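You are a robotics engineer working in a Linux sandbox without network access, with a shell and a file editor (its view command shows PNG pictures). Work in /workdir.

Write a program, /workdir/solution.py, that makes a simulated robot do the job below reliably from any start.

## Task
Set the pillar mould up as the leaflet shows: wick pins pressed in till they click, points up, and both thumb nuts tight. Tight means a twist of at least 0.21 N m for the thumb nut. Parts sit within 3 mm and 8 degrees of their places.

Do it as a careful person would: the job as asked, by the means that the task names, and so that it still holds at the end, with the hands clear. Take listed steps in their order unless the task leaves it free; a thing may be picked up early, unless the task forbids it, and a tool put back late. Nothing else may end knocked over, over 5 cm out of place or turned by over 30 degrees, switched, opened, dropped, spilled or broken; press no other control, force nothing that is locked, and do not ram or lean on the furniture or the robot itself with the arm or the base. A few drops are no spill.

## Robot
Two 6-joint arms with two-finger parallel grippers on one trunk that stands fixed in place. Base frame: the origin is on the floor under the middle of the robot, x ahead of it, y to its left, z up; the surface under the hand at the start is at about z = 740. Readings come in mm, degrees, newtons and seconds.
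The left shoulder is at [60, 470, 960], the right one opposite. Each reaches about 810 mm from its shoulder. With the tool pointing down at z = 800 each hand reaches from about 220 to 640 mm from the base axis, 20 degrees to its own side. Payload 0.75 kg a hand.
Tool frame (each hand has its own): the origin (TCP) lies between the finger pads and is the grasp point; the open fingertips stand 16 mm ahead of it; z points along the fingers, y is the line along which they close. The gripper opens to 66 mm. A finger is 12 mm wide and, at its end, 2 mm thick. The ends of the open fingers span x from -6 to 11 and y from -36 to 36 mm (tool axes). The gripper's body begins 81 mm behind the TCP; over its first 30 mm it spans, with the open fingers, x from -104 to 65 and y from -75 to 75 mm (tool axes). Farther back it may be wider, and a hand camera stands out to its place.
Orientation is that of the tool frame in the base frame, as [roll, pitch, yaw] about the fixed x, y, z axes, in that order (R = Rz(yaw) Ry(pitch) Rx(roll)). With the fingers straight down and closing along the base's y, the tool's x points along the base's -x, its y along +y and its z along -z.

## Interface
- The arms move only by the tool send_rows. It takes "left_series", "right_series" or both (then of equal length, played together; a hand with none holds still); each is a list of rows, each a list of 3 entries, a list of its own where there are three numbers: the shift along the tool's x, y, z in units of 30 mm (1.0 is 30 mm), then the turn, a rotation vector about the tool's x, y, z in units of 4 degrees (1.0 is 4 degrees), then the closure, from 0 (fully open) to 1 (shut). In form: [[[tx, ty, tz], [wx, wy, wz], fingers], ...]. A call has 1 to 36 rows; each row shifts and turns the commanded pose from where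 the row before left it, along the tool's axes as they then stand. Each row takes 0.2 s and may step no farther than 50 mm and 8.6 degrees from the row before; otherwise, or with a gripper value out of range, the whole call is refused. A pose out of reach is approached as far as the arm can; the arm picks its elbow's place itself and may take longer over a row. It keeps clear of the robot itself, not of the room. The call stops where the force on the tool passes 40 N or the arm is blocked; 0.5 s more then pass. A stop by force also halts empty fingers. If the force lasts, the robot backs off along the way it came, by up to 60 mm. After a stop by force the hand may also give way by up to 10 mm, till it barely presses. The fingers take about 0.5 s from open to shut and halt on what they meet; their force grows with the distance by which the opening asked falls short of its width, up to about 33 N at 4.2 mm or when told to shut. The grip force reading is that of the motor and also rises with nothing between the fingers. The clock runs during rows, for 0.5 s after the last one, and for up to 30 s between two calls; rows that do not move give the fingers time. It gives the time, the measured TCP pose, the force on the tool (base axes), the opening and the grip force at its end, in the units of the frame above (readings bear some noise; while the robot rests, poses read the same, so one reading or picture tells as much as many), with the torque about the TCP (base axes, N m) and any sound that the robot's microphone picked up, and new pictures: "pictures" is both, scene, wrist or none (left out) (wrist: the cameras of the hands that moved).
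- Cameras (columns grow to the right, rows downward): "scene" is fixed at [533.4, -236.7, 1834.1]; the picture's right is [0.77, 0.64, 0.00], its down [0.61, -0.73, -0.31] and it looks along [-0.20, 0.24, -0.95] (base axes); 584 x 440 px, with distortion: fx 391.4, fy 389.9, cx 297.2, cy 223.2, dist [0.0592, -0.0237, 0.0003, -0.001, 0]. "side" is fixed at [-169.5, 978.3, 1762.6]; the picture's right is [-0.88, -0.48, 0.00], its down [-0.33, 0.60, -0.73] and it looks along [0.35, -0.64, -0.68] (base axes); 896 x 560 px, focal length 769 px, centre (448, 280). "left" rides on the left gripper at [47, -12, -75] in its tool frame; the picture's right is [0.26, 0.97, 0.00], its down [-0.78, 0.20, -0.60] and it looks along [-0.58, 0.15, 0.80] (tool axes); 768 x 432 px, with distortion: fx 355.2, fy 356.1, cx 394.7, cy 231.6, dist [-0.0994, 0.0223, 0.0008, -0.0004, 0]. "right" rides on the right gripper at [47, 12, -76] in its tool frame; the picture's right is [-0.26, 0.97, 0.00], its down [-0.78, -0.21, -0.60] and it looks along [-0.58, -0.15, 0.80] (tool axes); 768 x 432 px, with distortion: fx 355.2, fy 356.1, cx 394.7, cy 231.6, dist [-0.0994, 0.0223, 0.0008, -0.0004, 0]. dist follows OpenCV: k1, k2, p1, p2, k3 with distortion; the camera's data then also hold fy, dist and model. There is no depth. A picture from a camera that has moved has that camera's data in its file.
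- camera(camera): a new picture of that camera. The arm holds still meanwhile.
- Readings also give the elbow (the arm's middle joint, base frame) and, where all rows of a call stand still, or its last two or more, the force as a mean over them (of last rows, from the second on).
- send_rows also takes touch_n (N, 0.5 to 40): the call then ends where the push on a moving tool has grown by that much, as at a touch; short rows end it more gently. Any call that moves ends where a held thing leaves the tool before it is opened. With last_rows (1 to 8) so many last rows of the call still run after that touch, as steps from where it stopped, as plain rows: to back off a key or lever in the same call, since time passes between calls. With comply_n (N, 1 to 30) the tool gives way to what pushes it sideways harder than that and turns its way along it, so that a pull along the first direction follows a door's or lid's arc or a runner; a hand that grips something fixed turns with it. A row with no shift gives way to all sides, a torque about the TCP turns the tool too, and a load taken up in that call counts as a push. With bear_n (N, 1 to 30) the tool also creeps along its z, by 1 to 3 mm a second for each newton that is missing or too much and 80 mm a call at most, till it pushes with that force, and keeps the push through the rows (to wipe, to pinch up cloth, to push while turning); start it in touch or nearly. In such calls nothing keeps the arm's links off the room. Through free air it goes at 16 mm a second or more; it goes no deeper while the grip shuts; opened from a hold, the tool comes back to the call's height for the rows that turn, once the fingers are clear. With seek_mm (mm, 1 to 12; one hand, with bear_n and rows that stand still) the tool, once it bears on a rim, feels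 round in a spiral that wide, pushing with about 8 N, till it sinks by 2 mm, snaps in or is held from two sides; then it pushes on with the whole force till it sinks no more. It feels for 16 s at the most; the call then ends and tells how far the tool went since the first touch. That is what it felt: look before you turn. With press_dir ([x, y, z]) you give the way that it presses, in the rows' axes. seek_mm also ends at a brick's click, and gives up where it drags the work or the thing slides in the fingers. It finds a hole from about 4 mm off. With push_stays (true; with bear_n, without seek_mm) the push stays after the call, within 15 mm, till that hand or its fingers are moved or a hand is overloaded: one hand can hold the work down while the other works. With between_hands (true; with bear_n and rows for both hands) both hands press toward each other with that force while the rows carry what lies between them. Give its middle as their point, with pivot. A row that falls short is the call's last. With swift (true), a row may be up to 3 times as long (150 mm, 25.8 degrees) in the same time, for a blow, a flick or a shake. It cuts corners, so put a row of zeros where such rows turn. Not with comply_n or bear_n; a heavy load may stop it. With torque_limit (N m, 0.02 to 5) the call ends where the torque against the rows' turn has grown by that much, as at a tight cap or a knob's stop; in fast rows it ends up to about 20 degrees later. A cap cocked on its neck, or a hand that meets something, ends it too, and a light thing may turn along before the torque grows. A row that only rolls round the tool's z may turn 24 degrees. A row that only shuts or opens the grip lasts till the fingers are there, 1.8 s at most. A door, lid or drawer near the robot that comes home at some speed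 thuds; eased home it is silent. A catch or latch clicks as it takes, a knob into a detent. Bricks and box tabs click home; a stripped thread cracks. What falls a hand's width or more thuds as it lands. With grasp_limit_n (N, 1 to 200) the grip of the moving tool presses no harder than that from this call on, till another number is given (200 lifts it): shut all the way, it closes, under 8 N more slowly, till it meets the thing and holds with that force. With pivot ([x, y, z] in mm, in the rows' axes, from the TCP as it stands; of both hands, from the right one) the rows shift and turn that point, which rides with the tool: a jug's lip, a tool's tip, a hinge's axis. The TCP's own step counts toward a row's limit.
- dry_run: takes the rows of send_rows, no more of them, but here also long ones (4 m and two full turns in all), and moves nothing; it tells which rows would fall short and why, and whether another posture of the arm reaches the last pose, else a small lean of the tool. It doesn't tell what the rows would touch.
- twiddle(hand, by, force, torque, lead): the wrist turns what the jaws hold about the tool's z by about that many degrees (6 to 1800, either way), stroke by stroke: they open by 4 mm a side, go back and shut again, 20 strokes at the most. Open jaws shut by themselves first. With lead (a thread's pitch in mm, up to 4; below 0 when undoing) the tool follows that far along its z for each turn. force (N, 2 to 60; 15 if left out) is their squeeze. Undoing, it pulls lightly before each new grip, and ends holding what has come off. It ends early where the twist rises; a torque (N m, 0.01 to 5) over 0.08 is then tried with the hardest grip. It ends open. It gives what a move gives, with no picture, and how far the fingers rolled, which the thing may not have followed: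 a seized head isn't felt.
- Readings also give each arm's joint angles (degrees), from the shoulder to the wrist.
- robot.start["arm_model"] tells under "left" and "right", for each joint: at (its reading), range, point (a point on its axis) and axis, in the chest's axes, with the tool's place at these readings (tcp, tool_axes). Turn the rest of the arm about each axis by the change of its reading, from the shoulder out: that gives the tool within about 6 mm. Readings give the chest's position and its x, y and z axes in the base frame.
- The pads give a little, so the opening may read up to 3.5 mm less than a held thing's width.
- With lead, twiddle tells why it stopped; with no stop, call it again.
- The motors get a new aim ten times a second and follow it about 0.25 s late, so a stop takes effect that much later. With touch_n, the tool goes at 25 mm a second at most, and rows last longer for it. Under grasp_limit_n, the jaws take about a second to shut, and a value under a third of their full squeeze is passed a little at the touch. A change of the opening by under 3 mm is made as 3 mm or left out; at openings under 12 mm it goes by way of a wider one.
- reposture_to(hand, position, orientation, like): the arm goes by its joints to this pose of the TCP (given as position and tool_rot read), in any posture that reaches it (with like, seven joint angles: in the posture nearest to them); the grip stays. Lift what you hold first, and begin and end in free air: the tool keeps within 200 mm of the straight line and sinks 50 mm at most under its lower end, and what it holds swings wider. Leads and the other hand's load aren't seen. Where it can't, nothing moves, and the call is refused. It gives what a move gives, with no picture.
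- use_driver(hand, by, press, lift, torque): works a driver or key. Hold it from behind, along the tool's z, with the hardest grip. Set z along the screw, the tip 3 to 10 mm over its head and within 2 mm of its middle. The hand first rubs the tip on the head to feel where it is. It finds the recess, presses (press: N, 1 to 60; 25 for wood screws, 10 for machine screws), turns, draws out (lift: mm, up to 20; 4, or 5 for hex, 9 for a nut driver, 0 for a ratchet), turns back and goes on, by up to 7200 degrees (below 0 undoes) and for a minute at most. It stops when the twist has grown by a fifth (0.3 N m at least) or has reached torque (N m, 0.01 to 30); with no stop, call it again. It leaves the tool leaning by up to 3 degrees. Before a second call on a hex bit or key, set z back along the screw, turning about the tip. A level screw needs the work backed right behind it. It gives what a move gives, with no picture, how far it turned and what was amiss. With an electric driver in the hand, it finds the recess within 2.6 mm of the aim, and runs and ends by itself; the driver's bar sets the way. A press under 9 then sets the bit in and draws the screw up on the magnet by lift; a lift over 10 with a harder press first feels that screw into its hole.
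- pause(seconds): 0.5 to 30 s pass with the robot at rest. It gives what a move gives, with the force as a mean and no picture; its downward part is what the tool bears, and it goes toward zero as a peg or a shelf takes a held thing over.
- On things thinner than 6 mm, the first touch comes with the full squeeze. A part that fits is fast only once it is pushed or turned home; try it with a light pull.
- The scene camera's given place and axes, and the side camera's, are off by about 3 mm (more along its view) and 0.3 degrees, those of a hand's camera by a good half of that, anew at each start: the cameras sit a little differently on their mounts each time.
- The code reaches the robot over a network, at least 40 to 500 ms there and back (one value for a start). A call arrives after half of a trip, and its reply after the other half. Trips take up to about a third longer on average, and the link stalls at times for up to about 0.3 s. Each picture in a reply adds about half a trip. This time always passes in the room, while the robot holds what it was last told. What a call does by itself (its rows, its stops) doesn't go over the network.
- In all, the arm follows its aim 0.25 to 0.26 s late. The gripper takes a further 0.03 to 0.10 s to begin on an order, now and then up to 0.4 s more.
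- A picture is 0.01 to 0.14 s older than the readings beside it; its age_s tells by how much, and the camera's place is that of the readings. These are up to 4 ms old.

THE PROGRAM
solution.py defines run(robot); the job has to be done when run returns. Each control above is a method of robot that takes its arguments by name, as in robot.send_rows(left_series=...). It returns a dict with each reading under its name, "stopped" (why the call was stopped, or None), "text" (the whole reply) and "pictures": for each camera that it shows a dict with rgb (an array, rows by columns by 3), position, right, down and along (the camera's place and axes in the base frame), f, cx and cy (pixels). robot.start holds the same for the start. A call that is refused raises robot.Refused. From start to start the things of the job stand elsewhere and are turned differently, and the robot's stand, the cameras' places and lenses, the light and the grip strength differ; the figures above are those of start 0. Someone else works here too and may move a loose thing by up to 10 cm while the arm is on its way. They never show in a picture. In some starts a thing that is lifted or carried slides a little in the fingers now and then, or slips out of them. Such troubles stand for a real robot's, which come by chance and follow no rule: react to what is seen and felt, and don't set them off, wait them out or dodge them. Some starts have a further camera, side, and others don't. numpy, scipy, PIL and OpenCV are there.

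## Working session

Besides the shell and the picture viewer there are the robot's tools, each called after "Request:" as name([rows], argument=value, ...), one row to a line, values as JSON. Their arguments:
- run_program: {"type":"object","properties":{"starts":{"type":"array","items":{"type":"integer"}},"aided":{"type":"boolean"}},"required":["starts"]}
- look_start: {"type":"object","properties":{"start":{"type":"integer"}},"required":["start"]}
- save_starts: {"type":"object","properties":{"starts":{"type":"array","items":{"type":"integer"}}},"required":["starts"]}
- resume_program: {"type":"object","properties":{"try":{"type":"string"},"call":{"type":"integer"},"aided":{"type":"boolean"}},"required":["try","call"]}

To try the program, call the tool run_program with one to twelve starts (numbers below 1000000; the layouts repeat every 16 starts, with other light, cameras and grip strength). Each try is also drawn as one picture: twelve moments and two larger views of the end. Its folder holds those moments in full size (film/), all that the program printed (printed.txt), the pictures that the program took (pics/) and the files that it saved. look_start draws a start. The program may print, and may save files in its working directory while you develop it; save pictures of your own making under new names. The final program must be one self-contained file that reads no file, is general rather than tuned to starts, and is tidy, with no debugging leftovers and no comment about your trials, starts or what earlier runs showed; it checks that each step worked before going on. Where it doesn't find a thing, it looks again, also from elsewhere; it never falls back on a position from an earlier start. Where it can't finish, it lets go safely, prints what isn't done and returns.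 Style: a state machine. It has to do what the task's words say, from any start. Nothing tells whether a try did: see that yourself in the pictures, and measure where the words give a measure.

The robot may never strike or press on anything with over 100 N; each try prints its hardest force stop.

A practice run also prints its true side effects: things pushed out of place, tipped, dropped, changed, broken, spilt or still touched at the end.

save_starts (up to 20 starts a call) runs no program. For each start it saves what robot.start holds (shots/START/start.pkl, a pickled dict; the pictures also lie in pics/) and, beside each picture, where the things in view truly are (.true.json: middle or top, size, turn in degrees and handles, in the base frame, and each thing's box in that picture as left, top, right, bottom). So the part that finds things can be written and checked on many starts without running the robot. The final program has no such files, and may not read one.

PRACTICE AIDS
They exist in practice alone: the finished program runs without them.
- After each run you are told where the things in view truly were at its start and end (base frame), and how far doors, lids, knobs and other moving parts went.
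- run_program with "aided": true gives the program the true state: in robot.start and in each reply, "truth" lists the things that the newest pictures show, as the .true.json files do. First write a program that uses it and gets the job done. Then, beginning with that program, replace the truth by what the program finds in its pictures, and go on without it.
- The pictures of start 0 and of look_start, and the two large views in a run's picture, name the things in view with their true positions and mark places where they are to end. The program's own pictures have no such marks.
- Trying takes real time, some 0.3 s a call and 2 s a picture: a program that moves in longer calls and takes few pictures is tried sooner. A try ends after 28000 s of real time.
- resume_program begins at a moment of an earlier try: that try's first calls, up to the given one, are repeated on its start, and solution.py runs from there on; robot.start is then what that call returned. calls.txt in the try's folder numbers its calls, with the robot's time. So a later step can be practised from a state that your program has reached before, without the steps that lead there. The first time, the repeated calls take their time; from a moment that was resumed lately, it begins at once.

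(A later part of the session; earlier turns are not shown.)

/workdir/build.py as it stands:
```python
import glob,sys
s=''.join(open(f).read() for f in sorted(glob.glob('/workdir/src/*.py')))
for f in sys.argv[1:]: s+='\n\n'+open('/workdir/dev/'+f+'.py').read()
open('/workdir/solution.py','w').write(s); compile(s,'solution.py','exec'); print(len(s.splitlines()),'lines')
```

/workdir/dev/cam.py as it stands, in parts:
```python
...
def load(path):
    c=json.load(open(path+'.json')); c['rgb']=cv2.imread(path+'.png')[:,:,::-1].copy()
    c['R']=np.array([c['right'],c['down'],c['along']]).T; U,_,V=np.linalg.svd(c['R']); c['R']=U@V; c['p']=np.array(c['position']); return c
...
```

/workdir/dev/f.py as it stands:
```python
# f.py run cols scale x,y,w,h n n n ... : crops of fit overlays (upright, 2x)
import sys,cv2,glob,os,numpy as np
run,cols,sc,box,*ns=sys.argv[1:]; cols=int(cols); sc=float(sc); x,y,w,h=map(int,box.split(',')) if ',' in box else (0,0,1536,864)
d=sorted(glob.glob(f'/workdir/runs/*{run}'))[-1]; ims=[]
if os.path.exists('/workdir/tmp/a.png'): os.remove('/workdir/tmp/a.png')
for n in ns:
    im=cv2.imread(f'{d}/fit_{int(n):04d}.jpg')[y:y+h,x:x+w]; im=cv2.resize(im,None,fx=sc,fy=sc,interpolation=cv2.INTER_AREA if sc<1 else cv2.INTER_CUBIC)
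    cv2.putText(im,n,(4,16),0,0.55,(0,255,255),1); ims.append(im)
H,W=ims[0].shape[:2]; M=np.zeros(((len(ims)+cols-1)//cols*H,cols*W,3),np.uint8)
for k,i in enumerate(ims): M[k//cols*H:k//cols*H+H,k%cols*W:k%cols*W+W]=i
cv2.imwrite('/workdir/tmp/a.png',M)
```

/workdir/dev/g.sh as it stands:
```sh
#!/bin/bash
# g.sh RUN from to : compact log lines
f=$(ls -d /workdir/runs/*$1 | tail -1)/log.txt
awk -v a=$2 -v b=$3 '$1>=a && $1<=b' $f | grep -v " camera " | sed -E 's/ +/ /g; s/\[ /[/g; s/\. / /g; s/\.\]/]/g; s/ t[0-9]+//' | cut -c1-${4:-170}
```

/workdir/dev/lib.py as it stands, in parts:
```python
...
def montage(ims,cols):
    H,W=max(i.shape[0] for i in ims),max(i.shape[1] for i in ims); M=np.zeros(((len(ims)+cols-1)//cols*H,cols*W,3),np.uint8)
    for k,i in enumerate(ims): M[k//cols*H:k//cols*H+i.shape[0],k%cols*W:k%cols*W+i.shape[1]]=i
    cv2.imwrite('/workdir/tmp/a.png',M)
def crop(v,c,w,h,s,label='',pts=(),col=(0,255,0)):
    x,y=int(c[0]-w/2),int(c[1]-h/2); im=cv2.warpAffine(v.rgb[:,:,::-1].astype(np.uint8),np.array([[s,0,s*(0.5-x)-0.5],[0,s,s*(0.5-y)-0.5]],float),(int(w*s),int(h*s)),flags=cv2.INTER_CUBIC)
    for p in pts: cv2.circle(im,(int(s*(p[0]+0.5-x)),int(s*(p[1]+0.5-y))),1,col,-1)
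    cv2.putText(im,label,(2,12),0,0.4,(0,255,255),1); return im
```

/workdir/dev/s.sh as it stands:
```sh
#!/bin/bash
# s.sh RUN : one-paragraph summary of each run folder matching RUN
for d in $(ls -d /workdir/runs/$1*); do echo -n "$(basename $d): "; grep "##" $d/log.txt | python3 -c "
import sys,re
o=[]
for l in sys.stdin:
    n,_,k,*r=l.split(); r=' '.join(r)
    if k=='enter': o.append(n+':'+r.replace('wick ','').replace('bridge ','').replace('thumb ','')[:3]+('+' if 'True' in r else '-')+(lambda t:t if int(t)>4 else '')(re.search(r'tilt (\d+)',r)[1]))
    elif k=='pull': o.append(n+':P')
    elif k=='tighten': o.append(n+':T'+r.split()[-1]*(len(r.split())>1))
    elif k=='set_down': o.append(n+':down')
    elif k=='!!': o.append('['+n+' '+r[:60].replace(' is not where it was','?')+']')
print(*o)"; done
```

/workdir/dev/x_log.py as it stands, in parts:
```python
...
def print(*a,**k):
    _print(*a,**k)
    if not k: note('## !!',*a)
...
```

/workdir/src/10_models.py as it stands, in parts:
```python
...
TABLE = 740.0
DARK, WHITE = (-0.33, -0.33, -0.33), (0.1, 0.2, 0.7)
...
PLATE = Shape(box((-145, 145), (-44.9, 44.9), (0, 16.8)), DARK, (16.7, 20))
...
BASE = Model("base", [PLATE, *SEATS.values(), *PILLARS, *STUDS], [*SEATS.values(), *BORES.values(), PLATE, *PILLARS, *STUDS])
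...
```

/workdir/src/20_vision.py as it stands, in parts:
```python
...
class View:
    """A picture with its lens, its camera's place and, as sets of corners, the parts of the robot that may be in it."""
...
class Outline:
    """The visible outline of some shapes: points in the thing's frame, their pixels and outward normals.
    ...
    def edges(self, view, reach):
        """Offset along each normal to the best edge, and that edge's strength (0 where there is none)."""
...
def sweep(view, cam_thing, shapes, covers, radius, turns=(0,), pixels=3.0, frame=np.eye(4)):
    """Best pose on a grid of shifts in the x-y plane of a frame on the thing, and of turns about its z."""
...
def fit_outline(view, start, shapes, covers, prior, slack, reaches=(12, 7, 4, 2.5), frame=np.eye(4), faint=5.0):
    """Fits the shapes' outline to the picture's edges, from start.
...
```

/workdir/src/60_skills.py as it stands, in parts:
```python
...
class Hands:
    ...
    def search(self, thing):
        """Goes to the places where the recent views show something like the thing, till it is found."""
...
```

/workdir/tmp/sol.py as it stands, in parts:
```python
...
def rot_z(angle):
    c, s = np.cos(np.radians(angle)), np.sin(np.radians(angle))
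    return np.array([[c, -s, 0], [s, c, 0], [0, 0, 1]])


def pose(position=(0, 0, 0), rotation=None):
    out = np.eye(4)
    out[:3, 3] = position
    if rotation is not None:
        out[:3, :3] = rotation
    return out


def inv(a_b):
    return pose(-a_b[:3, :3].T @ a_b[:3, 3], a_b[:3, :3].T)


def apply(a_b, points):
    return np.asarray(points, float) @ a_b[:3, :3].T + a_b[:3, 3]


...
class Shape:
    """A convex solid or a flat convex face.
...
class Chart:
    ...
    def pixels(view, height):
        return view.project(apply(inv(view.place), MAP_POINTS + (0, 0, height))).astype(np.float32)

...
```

```bash
cd /workdir && cat dev/mock.py dev/m.sh dev/x_layouts.py | cut -c1-400; ls runs; ls runs/024_start9 | head -30; ls dev
```

```text
# offline run of the whole job with ideal skills: tests the planning only
from lib import *
import sol
class R:
    start=pickle.load(open('/workdir/shots/0/start.pkl','rb'))
    class Refused(Exception): pass
def follow(s,path,learn=True):
    for j in path:
        if np.any((j<JOINT_RANGE[:,0])|(j>JOINT_RANGE[:,1])): raise Trouble('range %s %s'%(sys._getframe(2).f_code.co_name,j.round()))
    s.joints=np.array(path[-1]); s.aim=s.joints.copy()
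def grip(s,o): s.load=None; s.opening=o or 20
Arm.follow=follow; Arm.grip=grip; Arm.press=lambda s,*a:None; Arm.look=lambda s:None; Arm.holds=lambda s,w:setattr(s,'opening',w) or True
def roll(s,a,*x,**k): s.joints=s.joints+np.r_[np.zeros(5),s.mirror*a]; s.twist=0.5; return False
Arm.roll=roll; Arm.settle=lambda s,g,*a,**k:follow(s,[s.solve(g)]); Arm.line_up=lambda *a:None
Hands.sight=lambda *a,**k:None; Hands.check_hold=lambda *a,**k:None; Hands.click=lambda *a:True; Hands.sits=lambda *a:True
def sight(s,view,arm,th,**k):
    if 'pivot' in k: th.place=th.place@k['pivot']@pose(np.r_[rng.normal(0,2,2),0],rot_z(rng.normal(0,3)))@inv(k['pivot'])
    return True
Room.sight=sight
def survey(s):
    fill(s.room,[(n,x+rng.normal(0,2),y+rng.normal(0,2),z,a+rng.normal(0,1)) for n,x,y,z,a in LAYOUTS[N]]); s.base=s.room.of(BASE)[0]; s.room.bounds[0]=(EDGES[N],-550); s.room.bounds[1,1]=max(550,s.room.bounds[1,1])
    for a in s.hands.arms: a.offsets=rng.normal(0,1,6)*OFFSET_SPREAD*0.7; a.joints=a.solve(rest_pose(a)); out.append('v%d'%len(list(s.hands.viewpoints(a,s.base.position+(0,0,30)))))
    return State.CHOOSE
Job.survey=survey; Job.recover=lambda s:State.FINISH
ch=Job.choose
def choose(s):
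    s.choices_left=min(s.choices_left,32)
    r=ch(s)
    if r is State.PULL: out.append('P%d/%d/%d'%s.next_pull)
    if r is State.PICK: out.append(s.move.arm.side[0].upper()+s.move.thing.model.name.replace('wick ','').replace('bridge ','').replace('thumb ','')[:3]+'%d'%round(np.degrees(np.arccos(-s.move.take[2,2])))+('' if s.site else '>%d,%d'%tuple(s.spot[:2,3])))
    if r is State.TIGHTEN: out.append('T')
    return r
Job.choose=choose; sol.print=lambda *a:out.append('\n   !!'+' '.join(a)[:90] if 'is set up' not in a[0] else 'OK')
if __name__=='__main__':
  for n in map(int,sys.argv[1:]):
    N=n%16; rng=np.random.default_rng(n); out=[]; t0=time.time(); J=Job(R); J.run(); print(n,'%ds'%(time.time()-t0),*out,np.r_[J.base.position[:2],yaw_of(J.base.place)].round(),flush=True)
#!/bin/bash
# m.sh first last : mock runs on two processes
cd /workdir/dev; python3 mock.py $(seq $1 2 $2) > ../tmp/m1.txt 2>&1 & sleep 3; python3 mock.py $(seq $(($1+1)) 2 $2) > ../tmp/m2.txt 2>&1; wait; cat ../tmp/m1.txt ../tmp/m2.txt | grep -v "Not done" | sed 's/ v5 v5//; s/Lpin0 Lpin0 Lpin0/pins/; s/Lsqu0 Lrou0 Lhex0/tubes/' | cut -c1-330
LAYOUTS={0: [('mould base', 379.0, 114.0, 740.0, 172.0), ('square mould tube', 425.0, 449.0, 740.0, -119.0), ('round mould tube', 298.0, 496.0, 740.0, -5.0), ('hexagonal mould tube', 295.0, 298.0, 740.0, -42.0), ('bridge bar', 421.0, -274.0, 766.0, -112.0), ('washer', 372.0, -167.0, 762.0, -112.0), ('washer', 352.0, -218.0, 762.0, -112.0), ('wick pin', 509.0, 378.0, 748.0, -93.0), ('wick pin', 506
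EDGES={0: 212, 1: 333, 2: 290, 3: 285, 4: 334, 5: 337, 6: 336, 7: 202, 8: 283, 9: 238, 10: 284, 11: 237, 12: 335, 13: 292, 14: 235, 15: 236}
002_start1
003_start0
004_start0
006_start0
007_start0
008_start0
008_start16
008_start7
009_start7
010_start7
011_start10
011_start3
012_start10
012_start3
013_start15
014_start15
015_start15
016_start15
017_start7
018_start7
019_start7
020_start14
020_start2
021_start0
021_start11
021_start14
021_start2
022_start2
022_start9
023_start2
023_start9
024_start2
024_start9
calls.txt
film
film.png
fit_0005.jpg
fit_0007.jpg
fit_0009.jpg
fit_0011.jpg
fit_0013.jpg
fit_0016.jpg
fit_0018.jpg
fit_0020.jpg
fit_0022.jpg
fit_0024.jpg
fit_0026.jpg
fit_0029.jpg
fit_0033.jpg
fit_0035.jpg
fit_0037.jpg
fit_0040.jpg
fit_0042.jpg
fit_0050.jpg
fit_0052.jpg
fit_0054.jpg
fit_0056.jpg
fit_0058.jpg
fit_0060.jpg
fit_0062.jpg
fit_0065.jpg
fit_0067.jpg
fit_0075.jpg
ba0.py
cal.py
cam.py
d.py
err.py
err2.py
explore_lib.py
f.py
fing.py
fing2.py
fing3.py
g.sh
geo2.py
geo_base.py
geo_base2.py
geo_parts.py
ja.py
kin.py
leaf.py
lib.py
m.sh
mock.py
mont.py
ortho.py
pin1.py
pin2.py
plan_test.py
s.sh
smoke.py
sub.py
surv.py
t.py
top.py
truth.py
x_aided.py
x_drag.py
x_layouts.py
x_log.py
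x_park.py
x_parts.py
x_pins.py
x_servo.py
x_setup.py
x_truth.py
x_views.py
z.py
```

```bash
cd /workdir && dev/s.sh 024; grep -n "thumb nut\|washer" runs/024_start9/log.txt | grep -v camera | cut -c1-150 | head -70
```

```text
024_start2: 54:P 76:pin- 92:pin+ 120:pin+ 149:pin+ 169:squ+ 194:rou+ 216:hex+ 238:P 256:bar+ 283:was+ 307:was-30 316:was+29 342:nut- 356:nut+ [373 fit: the base?] 389:nut-31 [392 fit: the base?] [398 fit: the base?] [404 fit: the base?] 421:nut+30 521:T 611:T [611 The mould is set up.]
024_start9: 72:pin- 92:pin+ 128:pin+ 161:pin+ [167 pick: the square tube?] 203:squ+ 223:rou+ 247:hex+ 269:P 290:bar+5 316:was- 326:was+10 351:was+35 [365 fit: the base?] 378:nut- 396:nut+ [414 fit: the base?] [424 fit: the base?] [432 fit: the base?] [432 Not done: thumb nut, tightening, tightening]
425:293 ## choose PICK right washer tilt 0 122.0
429:296    fit washer 0.98 80 d [-0.   0.3 -0.   0.   0.   0.4]
433:299    fit washer 1.00 95 d [ 0.4 -0.5  0.3  0.   0.  -0.2]
444:309    hold washer 0.97 84 slid [ 0.6 -0.1 -0.3] [-0.  -0.2  0. ]
448:311    hold washer 0.98 85 slid [ 0.1  0.  -0.2] [-0.   0.3  0. ]
455:316 ## enter washer False tilt 0 [-1.23  0.68 -2.  ]
459:319    hold washer 0.90 76 slid [-0.2  0.1 -1.7] [-0.  10.6  0. ]
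463:321    hold washer 0.84 71 slid [-0.1 -0.   0.2] [-0.  -0.1  0. ]
470:326 ## enter washer True tilt 10 [  0.17   0.34 -21.37]
474:329 ## choose PICK right washer tilt 35 -122.0
478:332    fit washer 0.91 81 d [ 1.   0.2  1.2 -0.   0.  -0. ]
481:334    fit washer 0.96 90 d [ 1.   0.2  1.2 -0.   0.1 -0.3]
488:340    hold washer 0.96 73 slid [ 0.4 -0.   0.3] [ 0.  0. -0.]
493:343    hold washer 0.96 73 slid [-0.  -0.   0.1] [ 0.  -0.1 -0. ]
497:345    hold washer 0.96 73 slid [ 0. -0.  0.] [ 0.   0.2 -0. ]
505:351 ## enter washer True tilt 35 [ -2.1    1.   -20.46]
509:354 ## choose PICK right thumb nut tilt 0 122.0
513:357    fit thumb nut 0.92 102 d [ 0.  -0.2 -0.4  0.   0.  -0.1]
516:359    fit thumb nut 0.91 115 d [-0.  -0.2  0.   0.   0.  -0.3]
523:365    hold thumb nut 0.85 125 slid [ 0.1 -0.1  0. ] [-0.  -1.3 -0. ]
537:373    hold thumb nut 0.84 125 slid [ 0. -0. -0.] [-0.  -0.2 -0. ]
541:375    hold thumb nut 0.84 124 slid [-0.   0.   0.1] [ 0. -0.  0.]
546:378 ## enter thumb nut False tilt 1 [-0.67  0.67 -1.02]
550:381    hold thumb nut 0.84 123 slid [0.  0.1 0. ] [ 0.  -1.7 -0. ]
554:383    hold thumb nut 0.84 124 slid [ 0. -0. -0.] [ 0.  -0.2  0. ]
558:385    hold thumb nut 0.84 122 slid [ 0. -0.  0.] [ 0.  -0.1  0. ]
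571:396 ## enter thumb nut True tilt 3 [ -0.04   0.02 -14.31]
575:399 ## choose PICK right thumb nut tilt 35 -122.0
579:402    fit thumb nut 0.80 83 d [ 0.7  0.   0.7 -0.   0.  -1. ]
583:405    fit thumb nut 0.89 114 d [ 0.3  0.1  0.5  0.  -0.1 -0.6]
593:414    hold thumb nut 0.74 93 slid [ 0.4 -0.1 -0.6] [-0.1  0.3  0. ]
607:422    hold thumb nut 0.74 93 slid [ 0.  -0.  -0.1] [-0. -0.  0.]
611:424    hold thumb nut 0.75 94 slid [-0.  0. -0.] [-0.  -0.1  0. ]
625:432    hold thumb nut 0.75 94 slid [ 0.1  0.  -0.1] [-0.   0.1  0. ]
628:432 ## !! Not done: thumb nut, tightening, tightening
```

```bash
cd /workdir && python3 dev/f.py 024_start9 2 0.5 all 309 311 365 375 414 345; dev/g.sh 024_start9 305 326; dev/g.sh 024_start9 372 396
```

```text
305 nudge<settle<pick r [372.8 -178.1 775.5] F [-7 -7 3] T -0.05 w 43.6 0 
306 grip<pick<pick r [372.4 -177.9 775.6] F [-8 -9 2] T 0.04 w 20.6 22 
307 glide<pick<pick r [374 -176.6 797.2] F [2 1 -8] T -0.02 w 20.6 23 
308 travel<travel<hover r [339.3 -86.6 933.3] F [-10 -16 -3] T -0.01 w 20.6 22 
309 hold washer 0.97 84 slid [0.6 -0.1 -0.3] [-0 -0.2 0 ]
309 fit base 0.97 96 d [0.3 0 -0.2 0.1 0 0 ]
310 glide<fit<fit r [339.7 -83.8 906.5] F [3 2 6] T 0.05 w 20.6 22 
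311 hold washer 0.98 85 slid [0.1 0 -0.2] [-0 0.3 0 ]
311 fit base 0.98 123 d [0.2 0.4 0 0 -0 -0 ]
312 glide<enter<fit r [340 -82.7 898.8] F [10 15 -1] T 0.0 w 20.6 23 
313 nudge<line_up<enter r [340.5 -82.4 898.7] F [5 9 0] T -0.04 w 20.6 23 
314 nudge<line_up<enter r [340.7 -82.6 898.8] F [4 6 -1] T 0.0 w 20.6 23 
315 enter<fit<fit r [341.4 -83.8 891.4] F [-1 -1 7] T -0.03 w 20.6 22 
316 glide<enter<fit r [341.5 -83.1 889.6] F [6 7 14] T 0.0 w 20.6 23 
316 ## enter washer False tilt 0 [-1.23 0.68 -2 ]
317 glide<fit<fit r [341.6 -81.6 910.5] F [-0 -0 -7] T 0.02 w 20.6 23 
318 travel<travel<hover r [340.4 -84.6 932.1] F [-0 -1 -8] T 0.03 w 20.6 23 
319 hold washer 0.90 76 slid [-0.2 0.1 -1.7] [-0 10.6 0 ]
319 fit base 0.99 137 d [0.2 0.4 -0.7 0.3 -0.1 0.1]
320 glide<fit<fit r [338.2 -85.7 903.3] F [12 15 -0] T -0.11 w 20.6 22 
321 hold washer 0.84 71 slid [-0.1 -0 0.2] [-0 -0.1 0 ]
321 fit base 1.00 29 d [-0.1 0.3 0.1 -0 0 0.1]
322 glide<enter<fit r [337.9 -82.7 896.7] F [2 2 6] T 0.01 w 20.6 23 
323 nudge<line_up<enter r [338.8 -83.1 896.3] F [-3 -5 1] T -0.01 w 20.6 23 
324 enter<fit<fit r [338.9 -83.6 889.6] F [-3 -3 4] T 0.0 w 20.6 23 
325 glide<enter<fit r [338.2 -84.4 881.4] F [1 2 6] T -0.01 w 20.6 23 
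326 glide<enter<fit r [338.1 -84.5 867.4] F [1 -1 8] T -0.01 w 20.6 23 
326 ## enter washer True tilt 10 [0.17 0.34 -21.37]
372 travel<travel<hover r [324.5 -87.3 928.3] F [-8 -14 -1] T 0.03 w 29.2 23 
373 hold thumb nut 0.84 125 slid [0 -0 -0] [-0 -0.2 -0 ]
373 fit base 0.82 36 d [-1 -0 -0 -0 -0 0.3]
374 glide<fit<fit r [329.2 -83.3 910.2] F [-0 1 4] T -0.03 w 29.2 23 
375 hold thumb nut 0.84 124 slid [-0 0 0.1] [0 -0 0]
375 fit base 0.31 38 d [-0.1 0 -0 -0 -0 0 ]
376 glide<enter<fit r [329.9 -84.2 898.3] F [3 5 2] T -0.05 w 29.2 22 
377 enter<fit<fit r [330.2 -84.9 892.5] F [-1 -0 2] T -0.03 w 29.2 23 
378 glide<enter<fit r [330.2 -85 891.8] F [-2 -3 10] T 0.02 w 29.2 22 
378 ## enter thumb nut False tilt 1 [-0.67 0.67 -1.02]
379 glide<fit<fit r [330.7 -85.3 912.1] F [3 4 -8] T -0.02 w 29.0 22 
380 travel<travel<hover r [330 -86 935.4] F [1 -1 -8] T 0.02 w 29.0 23 
381 hold thumb nut 0.84 123 slid [0 0.1 0 ] [0 -1.7 -0 ]
381 fit base 0.96 43 d [-0.2 -0.4 0 0 -0 0.1]
382 glide<hover<fit r [339.2 -83.4 936.7] F [-11 -16 -4] T -0.01 w 29.0 22 
383 hold thumb nut 0.84 124 slid [0 -0 -0] [0 -0.2 0 ]
383 fit base 0.98 134 d [-0.3 0.9 0.3 0 -0 -0.1]
384 glide<fit<fit r [341.4 -82.2 911 ] F [1 3 5] T 0.0 w 29.0 22 
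385 hold thumb nut 0.84 122 slid [0 -0 0] [0 -0.1 0 ]
385 fit base 0.99 122 d [0.1 0 -0 -0 0 -0 ]
386 glide<enter<fit r [341.5 -82.1 899.2] F [2 4 4] T -0.03 w 29.0 22 
387 nudge<line_up<enter r [341.4 -82.2 898.7] F [-0 -1 2] T 0.04 w 29.0 23 
388 nudge<line_up<enter r [341.2 -82.5 898.3] F [1 1 2] T 0.04 w 29.0 22 
389 nudge<line_up<enter r [341.1 -82.7 898 ] F [2 3 1] T 0.05 w 29.0 22 
390 nudge<line_up<enter r [339.8 -82.3 897.4] F [1 2 4] T -0.07 w 29.0 22 
391 nudge<line_up<enter r [340.2 -83.9 897 ] F [-4 -6 -1] T 0.01 w 29.0 22 
392 nudge<line_up<enter r [340.9 -84.2 897.1] F [-2 -4 1] T -0.01 w 29.0 22 
393 nudge<line_up<enter r [340.7 -83.1 896.7] F [0 0 3] T 0.04 w 29.0 22 
394 enter<fit<fit r [340.6 -83.1 892.1] F [1 0 4] T 0.01 w 29.0 22 
395 glide<enter<fit r [340.4 -82.7 886.5] F [1 3 4] T -0.06 w 29.0 22 
396 glide<enter<fit r [340.3 -83.2 879 ] F [-1 -1 3] T -0.08 w 29.0 23 
396 ## enter thumb nut True tilt 3 [-0.04 0.02 -14.31]
```

View /workdir/tmp/a.png

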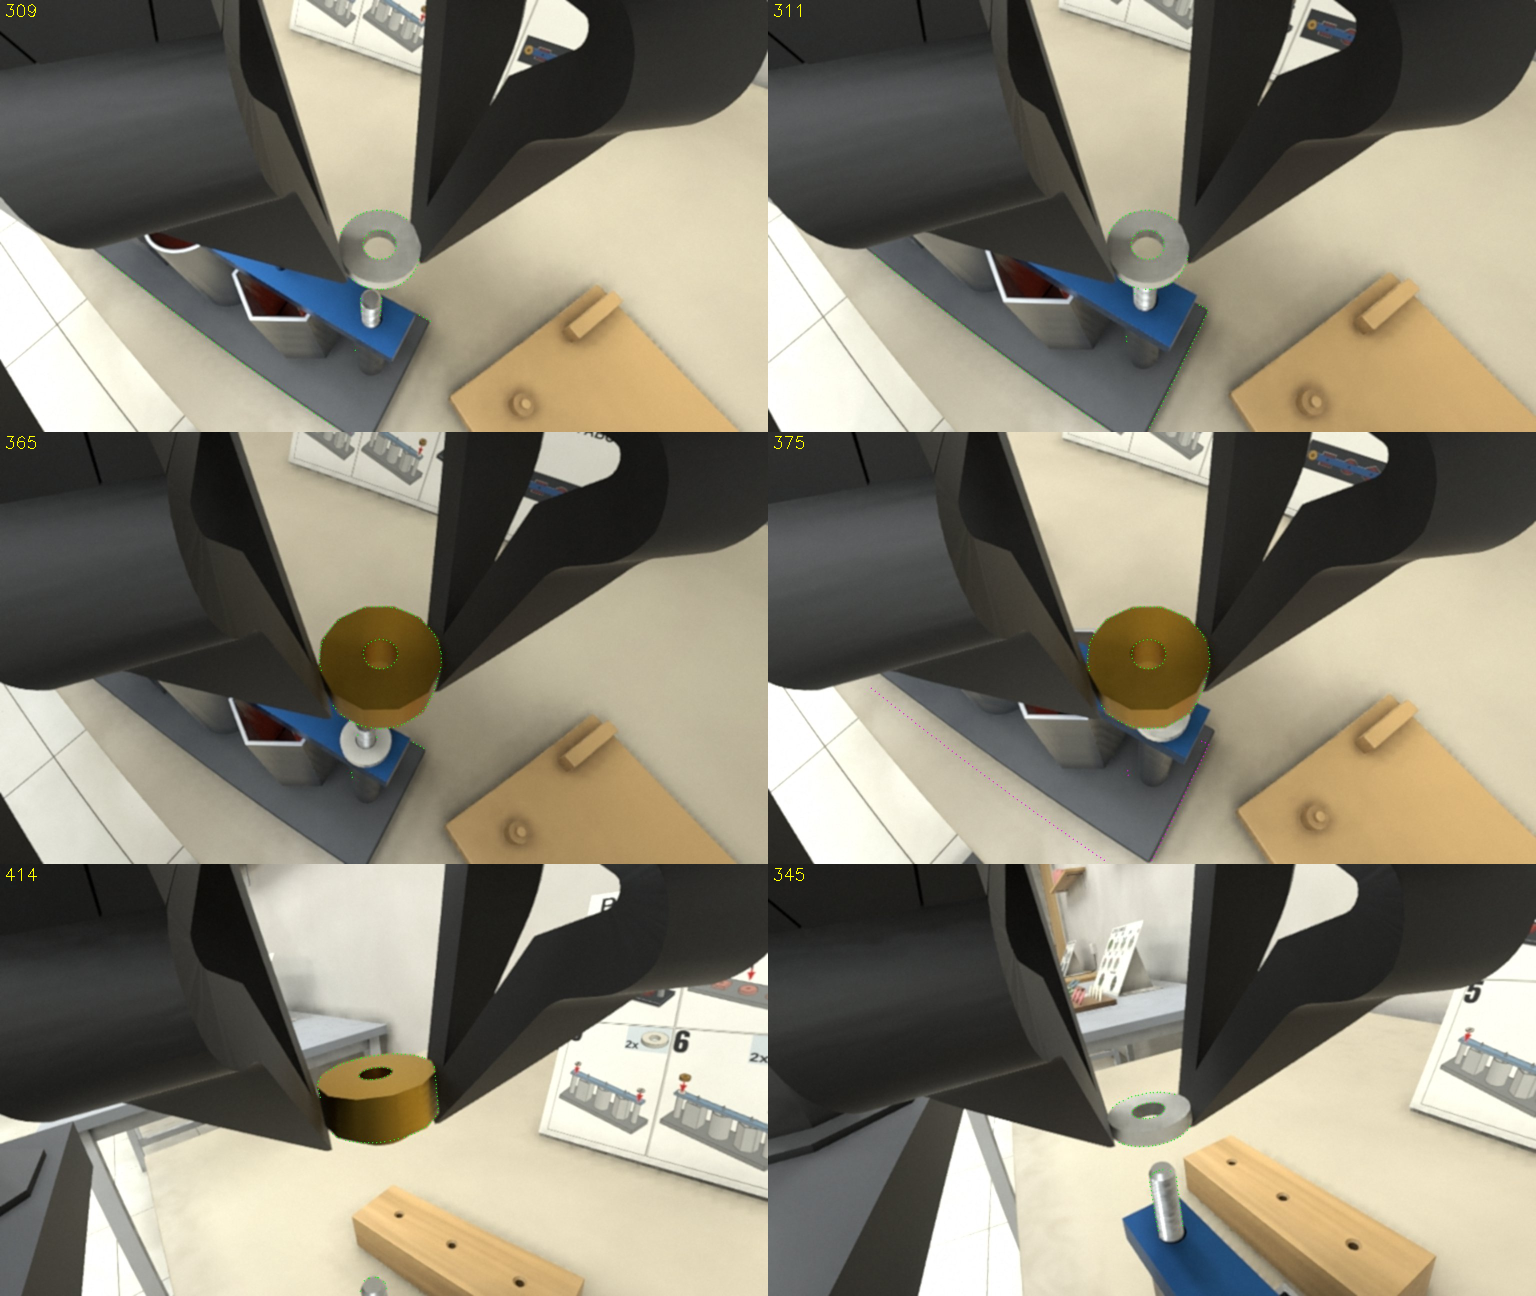

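```bash
cd /workdir && cat dev/lib.py; ls runs/024_start9/pics | head -20; grep "## search\|## calib" runs/024_start9/log.txt | cut -c1-400
```

```text
import sys,os,pickle,time,glob; os.system('cd /workdir && cp solution.py tmp/keep.py; python3 build.py x_layouts x_setup >/dev/null && cp solution.py tmp/sol.py; cp tmp/keep.py solution.py; rm -f tmp/a.png'); sys.path.insert(0,'/workdir/tmp')
from sol import *
np.set_printoptions(suppress=True,linewidth=200,precision=2)
PARTS={p.name:p for p in [PIN,BAR,WASHER,NUT,*TUBES.values()]}
def load_hold(f):
    d=pickle.load(open(f,'rb')); v=View.__new__(View); v.rgb=cv2.imdecode(d['rgb'],1).astype(np.float32); v.size=np.array([768,432]); v.focal,v.middle,v.dist,v.blurred=d['focal'],d['middle'],d['dist'],{}; v.place=d['tool']@d['mount']; return d,v
def montage(ims,cols):
    H,W=max(i.shape[0] for i in ims),max(i.shape[1] for i in ims); M=np.zeros(((len(ims)+cols-1)//cols*H,cols*W,3),np.uint8)
    for k,i in enumerate(ims): M[k//cols*H:k//cols*H+i.shape[0],k%cols*W:k%cols*W+i.shape[1]]=i
    cv2.imwrite('/workdir/tmp/a.png',M)
def crop(v,c,w,h,s,label='',pts=(),col=(0,255,0)):
    x,y=int(c[0]-w/2),int(c[1]-h/2); im=cv2.warpAffine(v.rgb[:,:,::-1].astype(np.uint8),np.array([[s,0,s*(0.5-x)-0.5],[0,s,s*(0.5-y)-0.5]],float),(int(w*s),int(h*s)),flags=cv2.INTER_CUBIC)
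    for p in pts: cv2.circle(im,(int(s*(p[0]+0.5-x)),int(s*(p[1]+0.5-y))),1,col,-1)
    cv2.putText(im,label,(2,12),0,0.4,(0,255,255),1); return im
000_left.json
000_left.png
000_right.json
000_right.png
000_scene.json
000_scene.png
000_side.json
000_side.png
004_scene.json
004_scene.png
007_left.json
007_left.png
009_left.json
009_left.png
012_left.json
012_left.png
015_left.json
015_left.png
018_left.json
018_left.png
13 ## calibrate left True [ 0.6   0.24 -0.04 -0.07  0.26  0.19]
24 ## calibrate right True [ 0.17 -0.26  0.06  1.84 -1.95 -0.66]
37 ## search [[234.0, -546.0], [845.0, 547.0]] [('leafl', 732, 73, -86), ('base', 300, 234, -92), ('parts', 382, -259, -113), ('pin b', 404, 221, 97), ('squar', 501, 153, 72), ('round', 540, 514, 8), ('hexag', 316, 10, 23)]
180 ## search [[234.0, -546.0], [845.0, 547.0]] [('leafl', 732, 73, -86), ('base', 296, 225, -92), ('parts', 382, -259, -113), ('pin b', 402, 221, 97), ('squar', 482, 87, 73), ('round', 540, 514, 8), ('hexag', 316, 10, 23)]
370 ## search [[234.0, -546.0], [845.0, 547.0]] [('leafl', 732, 73, -86), ('base', 313, 37, -83), ('parts', 382, -259, -113), ('pin b', 402, 221, 97)]
419 ## search [[234.0, -546.0], [845.0, 547.0]] [('leafl', 732, 73, -86), ('base', 314, 37, -83), ('parts', 382, -259, -113), ('pin b', 402, 221, 97)]
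429 ## search [[234.0, -546.0], [845.0, 547.0]] [('leafl', 732, 73, -86), ('base', 314, 37, -83), ('parts', 382, -259, -113), ('pin b', 402, 221, 97)]
```

```bash
cd /workdir/dev && cat > t.py <<'E'
from lib import *
import json
def pic(f):
    d=json.load(open(f[:-3]+'json')); d['rgb']=cv2.imread(f)[:,:,::-1]; return d
fs=sorted(glob.glob('/workdir/runs/024_start9/pics/*.png'))
fs=[f for f in fs if 'left' in f or 'right' in f][2:12]
print(json.load(open(fs[0][:-3]+'json')).keys())
LOW=Shape(PLATE.corners,DARK,(-1,0.1)); ims=[]
for f in fs:
    v=View(pic(f)); prior=inv(v.place)@pose((300,234,TABLE),rot_z(-92)); m=pose((47,12 if 'right' in f else -12,-76))
    cov=[(None,s) for s in BASE.solids]
    st=sweep(v,prior,BASE.marks[:3],cov,30,range(-4,5,2)); ft=fit_outline(v,st,BASE.marks,cov,st,(30,30,10,3,3,5),(20,12,7,4,2.5))
    o=Outline(v,ft.pose,[LOW],cov)
    if len(o.points)<5: print(f[-14:],'none'); continue
    off,s=o.edges(v,5); d=apply(ft.pose,o.points)[:,2]; print(f[-14:],'%.2f'%ft.share,len(off),np.percentile(off*d/v.focal[0],[20,50,80]),np.median(s),inv(ft.pose)[:3,3])
    ims.append(crop(v,o.pixels[len(off)//2],80,60,4,f[-14:],o.pixels))
montage(ims,4)
E
python3 t.py
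```

```text
dict_keys(['position', 'right', 'down', 'along', 'f', 'cx', 'cy', 'fy', 'dist', 'model', 'age_s'])
s/007_left.png 0.92 75 [-1.63 -1.43 -1.18] 21.42859 [-103.18 -160.67  258.57]
s/009_left.png none
s/012_left.png 0.91 51 [-2.22  3.21  3.75] 25.147726 [-166.09   92.29  265.2 ]
s/015_left.png 0.66 78 [-2.14 -1.78 -0.84] 25.709328 [  20.69 -208.    246.72]
s/018_left.png none
/023_right.png 0.95 75 [-1.46 -0.67 -0.34] 15.276872 [ 198.47 -131.57  304.  ]
/025_right.png 0.92 80 [-1.63 -1.29 -0.8 ] 27.45855 [ 165.52 -193.53  284.54]
/028_right.png 0.84 74 [-2.17 -0.46  0.61] 1.3296794 [ 130.92 -208.41  204.81]
/031_right.png 0.91 54 [0.96 2.93 3.49] 28.897404 [251.66  57.18 282.61]
/033_right.png none
```

View /workdir/tmp/a.png

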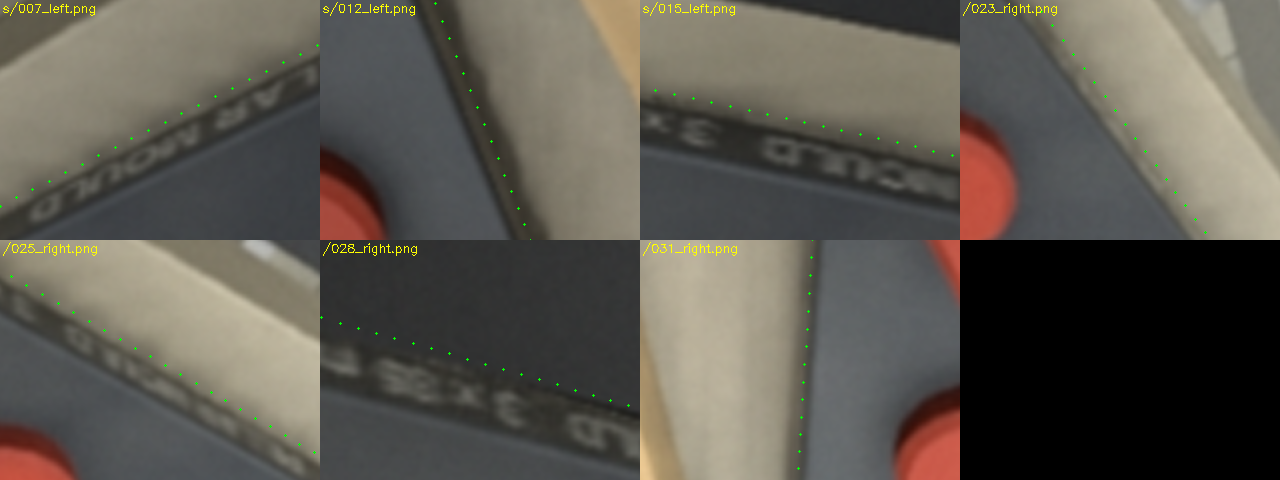

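```bash
cd /workdir && dev/g.sh 024_start2 424 521 120 | sed 's/tighten<tighten//; s/<//g' | awk '{printf "%s\n",$0}' | cut -c1-110 | awk 'NR>8' | sed -E 's/ r \[[^]]* ([0-9.]+) ?\] F \[[^]]*\]/ \1/' | tr '\n' ';' | cut -c1-5000; echo; grep -n "torque_limit" runs/024_start2/calls.txt | head -3 | cut -c1-300
```

```text
430 glide l [365.9 85.4 894.8] F [-1 -6 20] T 0.11 w 41.4 0 ;431 nudgesettletighten l [375.1 101.4 869.6] F [2 -2 5] T 0.03 w 43.0 0 ;432 nudgesettletighten l [372.9 98.6 873.7] F [9 -9 -5] T -0.06 w 43.0 0 ;433 nudgesettletighten l [369.8 95.9 875.7] F [1 -2 -7] T -0.05 w 43.0 0 ;434 nudgesettletighten l [369.6 95.2 877.4] F [-3 3 -6] T -0.02 w 43.0 0 ;435 nudgesettletighten l [370.3 92.9 881.4] F [8 -9 -4] T 0.02 w 43.0 0 ;436 nudgesettletighten l [369 95.4 879.4] F [9 -13 -0] T 0.06 w 43.0 0 ;437 nudgesettletighten l [370.1 95.3 879.2] F [11 -15 -2] T 0.0 w 43.0 0 ;438 nudgesettletighten l [370.1 95.3 879.4] F [4 -5 -4] T 0.01 w 43.0 0 ;439 grip l [369.8 95 879.7] F [1 -2 -1] T -0.04 w 28.7 21 ;440 press l [369.9 95.2 879.4] F [-2 1 6] T 0.04 w 28.7 21 ;441 roll l [368.4 93.7 878 ] F [-3 1 4] T 0.07 w 28.6 21 ;442 press l [368.4 93.7 878.2] F [2 -5 0] T 0.01 w 28.6 20 ;443 grip l [369.3 94.5 878.2] F [4 -5 -0] T 0.02 w 43.5 0 ;444 roll l [368.9 94.6 878.4] F [1 -1 -2] T -0.01 w 43.5 0 ;445 grip l [369.6 95.1 878.5] F [-2 2 -0] T -0.02 w 29.1 20 ;446 press l [369.7 95.2 878.3] F [-1 -3 7] T 0.05 w 29.1 20 ;447 roll l [368.7 94 877.1] F [-2 0 7] T 0.13 w 29.1 21 ;448 press l [368.6 93.9 877.2] F [9 -12 2] T 0.05 w 29.1 20 ;449 grip l [369.2 95 877.2] F [3 -5 -0] T -0.04 w 43.1 0 ;450 roll l [369.2 95.4 877.1] F [2 -2 -1] T -0.06 w 43.1 0 ;451 grip l [369.2 95.5 877.2] F [2 -3 0] T -0.04 w 29.1 21 ;452 press l [369.5 95.4 876.9] F [1 -2 8] T -0.01 w 29.1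 21 ;453 roll l [366.6 95 875 ] F [-1 -3 8] T 0.03 w 28.6 20 ;454 press l [366.5 95 875.2] F [9 -12 5] T 0.0 w 28.6 21 ;455 grip l [366.3 95.7 874.6] F [-1 1 -3] T -0.05 w 43.5 0 ;456 roll l [366.5 96.9 875.3] F [1 -1 0] T -0.03 w 43.5 0 ;457 grip l [367.3 97.3 875.2] F [-4 5 0] T -0.03 w 29.1 21 ;458 press l [367.5 97.4 875 ] F [4 -5 10] T 0.02 w 29.1 20 ;459 roll l [365.1 96 873.5] F [1 -4 10] T 0.07 w 28.8 21 ;460 press l [365 95.9 873.6] F [7 -10 3] T 0.1 w 28.8 21 ;461 grip l [366 97 873.3] F [0 -1 -2] T 0.0 w 42.8 0 ;462 roll l [366 97.5 873.6] F [2 -4 -1] T 0.01 w 42.8 0 ;463 grip l [366.3 97.9 873.9] F [4 -4 -0] T -0.08 w 29.0 21 ;464 press l [366.5 98 873.7] F [3 -3 9] T 0.04 w 29.0 20 ;465 roll l [366.2 96.4 872.6] F [-2 -0 4] T 0.03 w 28.4 21 ;466 press l [366.3 96.3 872.7] F [10 -13 5] T 0.0 w 28.4 21 ;467 grip l [366.6 96.8 872.6] F [5 -6 -1] T -0.03 w 43.4 0 ;468 roll l [366.9 98.2 872.9] F [1 -1 -1] T -0.07 w 43.4 0 ;469 grip l [366.5 97.8 872.9] F [3 -4 -0] T -0.02 w 28.7 21 ;470 press l [366.6 97.9 872.7] F [-3 2 8] T 0.02 w 28.7 20 ;471 roll l [366.4 96.7 871.2] F [2 -2 5] T 0.05 w 28.4 21 ;472 press l [366.4 96.6 871.3] F [7 -11 3] T 0.01 w 28.4 20 ;473 grip l [367.3 97.3 871.3] F [5 -6 0] T 0.01 w 43.4 0 ;474 roll l [367.4 97.7 871.3] F [-1 2 -3] T -0.04 w 43.4 0 ;475 grip l [366.8 97.4 871.3] F [-0 1 0] T 0.05 w 29.0 20 ;476 press l [366.9 97.5 871.2] F [1 -3 8] T 0.05 w 29.0 20 ;477 roll l [366.2 96.8 869.9] F [-0 -3 5] T 0.0 w 29.0 21 ;478 press l [366.2 96.8 870 ] F [4 -5 0] T 0.09 w 29.0 20 ;479 grip l [366.6 97.2 870.1] F [3 -3 -0] T 0.02 w 43.0 0 ;480 roll l [367.1 97.7 870.3] F [-4 4 -1] T -0.05 w 43.0 0 ;481 grip l [367.1 97.6 870.4] F [-3 3 -0] T -0.08 w 28.8 21 ;482 press l [367.2 97.7 870.3] F [1 -3 9] T 0.08 w 28.8 20 ;483 roll l [366 97.2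 869.5] F [2 -3 2] T -0.11 w 28.6 20 stopped in row 16 (left hand): the torque grew ;484 roll l [365.9 97.3 869.5] F [-8 10 -0] T 0.25 w 28.4 20 ;485 roll l [365.9 97.4 869.5] F [2 -1 0] T 0.25 w 28.4 21 ;486 roll l [365.9 97.5 869.5] F [-4 4 0] T 0.27 w 28.4 20 ;487 roll l [366 97.6 869.4] F [3 -4 4] T 0.31 w 28.6 21 ;488 roll l [366 98 869.3] F [-5 5 -1] T 0.34 w 28.6 20 ;489 roll l [366.1 98.1 869.3] F [2 -4 3] T 0.33 w 28.7 20 ;490 roll l [366.1 98.3 869.2] F [6 -6 4] T 0.33 w 28.8 20 ;491 roll l [366 98.5 869.1] F [1 -3 4] T 0.33 w 28.8 21 ;492 roll l [366 98.9 869 ] F [-0 1 6] T 0.26 w 28.7 20 ;493 roll l [365.8 99.5 869 ] F [-4 5 -1] T 0.16 w 28.6 20 ;494 roll l [365.8 99.9 868.9] F [-1 1 4] T 0.2 w 28.6 21 ;495 roll l [365.6 100.4 869.2] F [-10 13 0] T 0.12 w 28.3 21 ;496 roll l [365.8 100.5 869.1] F [2 -3 7] T 0.23 w 28.1 21 ;497 roll l [366 100.6 869 ] F [1 -0 4] T 0.09 w 28.3 21 ;498 roll l [366.1 100.2 869.1] F [-7 10 0] T 0.11 w 28.4 20 ;499 roll l [366.1 99.9 869.2] F [-7 10 0] T 0.11 w 28.3 21 ;500 roll l [366 99.9 869.1] F [-8 9 -1] T 0.16 w 28.3 21 ;501 roll l [366.1 99.6 869.2] F [-4 7 -0] T 0.17 w 28.3 20 ;502 roll l [366.2 99.5 869.2] F [-6 9 0] T 0.18 w 28.3 21 ;503 roll l [366.7 99.2 869.2] F [-0 2 1] T 0.32 w 28.3 21 ;504 roll l [366.8 99.3 869.2] F [-4 5 -0] T 0.22 w 28.4 20 ;505 roll l [366.9 99.5 869.2] F [6 -6 5] T 0.3 w 28.6 21 ;506 roll l [367.1 99.7 869.2] F [-4 6 0] T 0.24 w 28.6 21 ;507 roll l [367.4 100.1 869.1] F [-0 2 3] T 0.12 w 28.4 20 ;508 roll l [367.4 100.5 869.1] F [-5 9 -0] T 0.19 w 28.3 20 ;509 roll l [367.7 101 869.1] F [-7 10 -0] T 0.14 w 28.1 21 ;510 roll l [368 101.4 869.2] F [6 -4 7] T 0.18 w 28.0 21 ;511 roll l [368.3 101.8 869.2] F [1 2 5] T 
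```

```bash
cd /workdir && for d in runs/01[6-9]* runs/02[0-4]*; do [ -f $d/log.txt ] && grep -q "roll<tighten" $d/log.txt && { echo $d; grep "roll<tighten\|## tighten" $d/log.txt | python3 -c "
import sys,re
o=[];g=0
for l in sys.stdin:
    if '##' in l: o.append('\n'); continue
    m=re.search(r'T (\S+) w (\S+) (\d+)',l); g=max(g,int(m[3]))
    o.append(('(%d)' if int(m[3])<5 else '%d')%round(float(m[1])*100)+('!' if 'grew' in l else ''))
print(g,'N',*o)"; }; done; grep -h "torque grew" runs/024_start2/log.txt | cut -c1-400
```

```text
runs/024_start2
21 N 7 (-1) 13 (-6) 3 (-3) 7 (1) 3 (-7) 5 (-4) 0 (-5) -11! 25 25 27 31 34 33 33 33 26 16 20 12 23 9 11 11 16 17 18 32 22 30 24 12 19 14 18 18 25 20 26 25 26 42 51 
 2 (0) 10 (-8) 9 (-1) 7 (0) 6 (-7) 2 (-3) 11 (-6) -18! 23 35 32 25 30 37 32 33 25 25 17 20 18 20 22 33 25 26 10 31 12 19 28 35 42 28 19 25 17 23 21 38 52 55 

483 roll<tighten<tighten l t1031 [366.   97.2 869.5] F [ 2. -3.  2.] T -0.11 w 28.6 20 stopped in row 16 (left hand): the torque grew by the amount asked; the commanded pose is now the measured one
574 roll<tighten<tighten r t1249 [ 385.9 -147.7  870.1] F [-1.  1.  0.] T -0.18 w 28.6 21 stopped in row 19 (right hand): the torque grew by the amount asked; the commanded pose is now the measured one
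```

```bash
cd /workdir && dev/g.sh 024_start2 421 431 150; dev/g.sh 024_start2 521 532 150; python3 dev/f.py 024_start2 2 0.5 all $(ls runs/024_start2 | grep -E "fit_04(2[2-9])|fit_052" | sed 's/fit_0*//; s/.jpg//'); grep -E "^ *43[0-1] " runs/024_start2/calls.txt | cut -c1-900
```

```text
421 glide<enter<fit r [374.6 95.2 877.7] F [3 5 4] T -0.02 w 28.4 21 
421 ## enter thumb nut True tilt 30 [0.05 -0.11 -12.27]
422 press<let_go<fit r [374.6 95.1 877.2] F [5 8 -3] T 0.0 w 28.4 21 
423 grip<let_go<fit r [374.6 94.7 877.3] F [2 2 -2] T 0.02 w 39.3 0 
424 glide<let_go<fit r [374.4 94.5 906 ] F [-1 -3 -8] T 0.02 w 39.3 0 
424 ## choose TIGHTEN
425 grip<tighten<tighten l [240.1 471.1 1071.6] F [-0 0 0] T -0.01 w 65.9 0 
426 travel<park<travel r [219.1 -476.8 1057.8] F [9 2 5] T 0.0 w 39.3 0 
427 travel<travel<tighten l [358.8 94.3 896.4] F [-7 10 1] T 0.01 w 65.9 0 
428 fit base 1.00 59 d [0.4 1.1 -0.7 0 -0.1 0.1]
428 fit thumb nut 0.95 132 d [-0.1 0.5 -1 -0 -0 0.1]
429 grip<tighten<tighten l [359.1 92.9 896.4] F [-5 7 2] T -0.02 w 43.0 0 
430 glide<tighten<tighten l [365.9 85.4 894.8] F [-1 -6 20] T 0.11 w 41.4 0 
431 nudge<settle<tighten l [375.1 101.4 869.6] F [2 -2 5] T 0.03 w 43.0 0 
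521 glide<tighten<tighten l [370.9 100.8 905.7] F [-0 -0 -9] T -0.03 w 43.3 0 
521 ## tighten left
521 ## choose TIGHTEN
522 grip<tighten<tighten r [215.8 -477.4 1057.8] F [0 1 -0] T -0.03 w 65.9 0 
523 travel<park<travel l [236 467 1061.7] F [10 -1 6] T 0.0 w 43.3 0 
524 travel<travel<tighten r [383 -237.5 957 ] F [-10 -9 -2] T -0.07 w 65.9 0 
525 travel<travel<tighten r [374.6 -149.8 897.6] F [-10 -12 0] T -0.06 w 65.9 0 
526 fit base 0.62 20 d [-0 2.1 0.1 -0 -0 1.3]
526 fit thumb nut 0.91 118 d [-0 -1.2 -2.8 -0.1 -0 -0.6]
527 grip<tighten<tighten r [375.4 -148.2 897.6] F [-11 -12 -2] T 0.05 w 43.0 0 
528 glide<tighten<tighten r [386.2 -146 885.5] F [2 4 5] T -0.12 w 43.0 0 
529 nudge<settle<tighten r [385.8 -147.3 880.3] F [2 4 6] T -0.04 w 43.0 0 
530 grip<tighten<tighten r [385.5 -147.1 880.2] F [-5 -4 4] T 0.04 w 29.3 20 
531 press<tighten<tighten r [385.6 -147.1 880.2] F [-5 -5 5] T 0.0 w 29.3 21 
532 roll<tighten<tighten r [386.1 -147.5 878.9] F [-4 -3 4] T 0.02 w 29.3 21 
430 887.2 s send_rows
431 888.5 s send_rows
```

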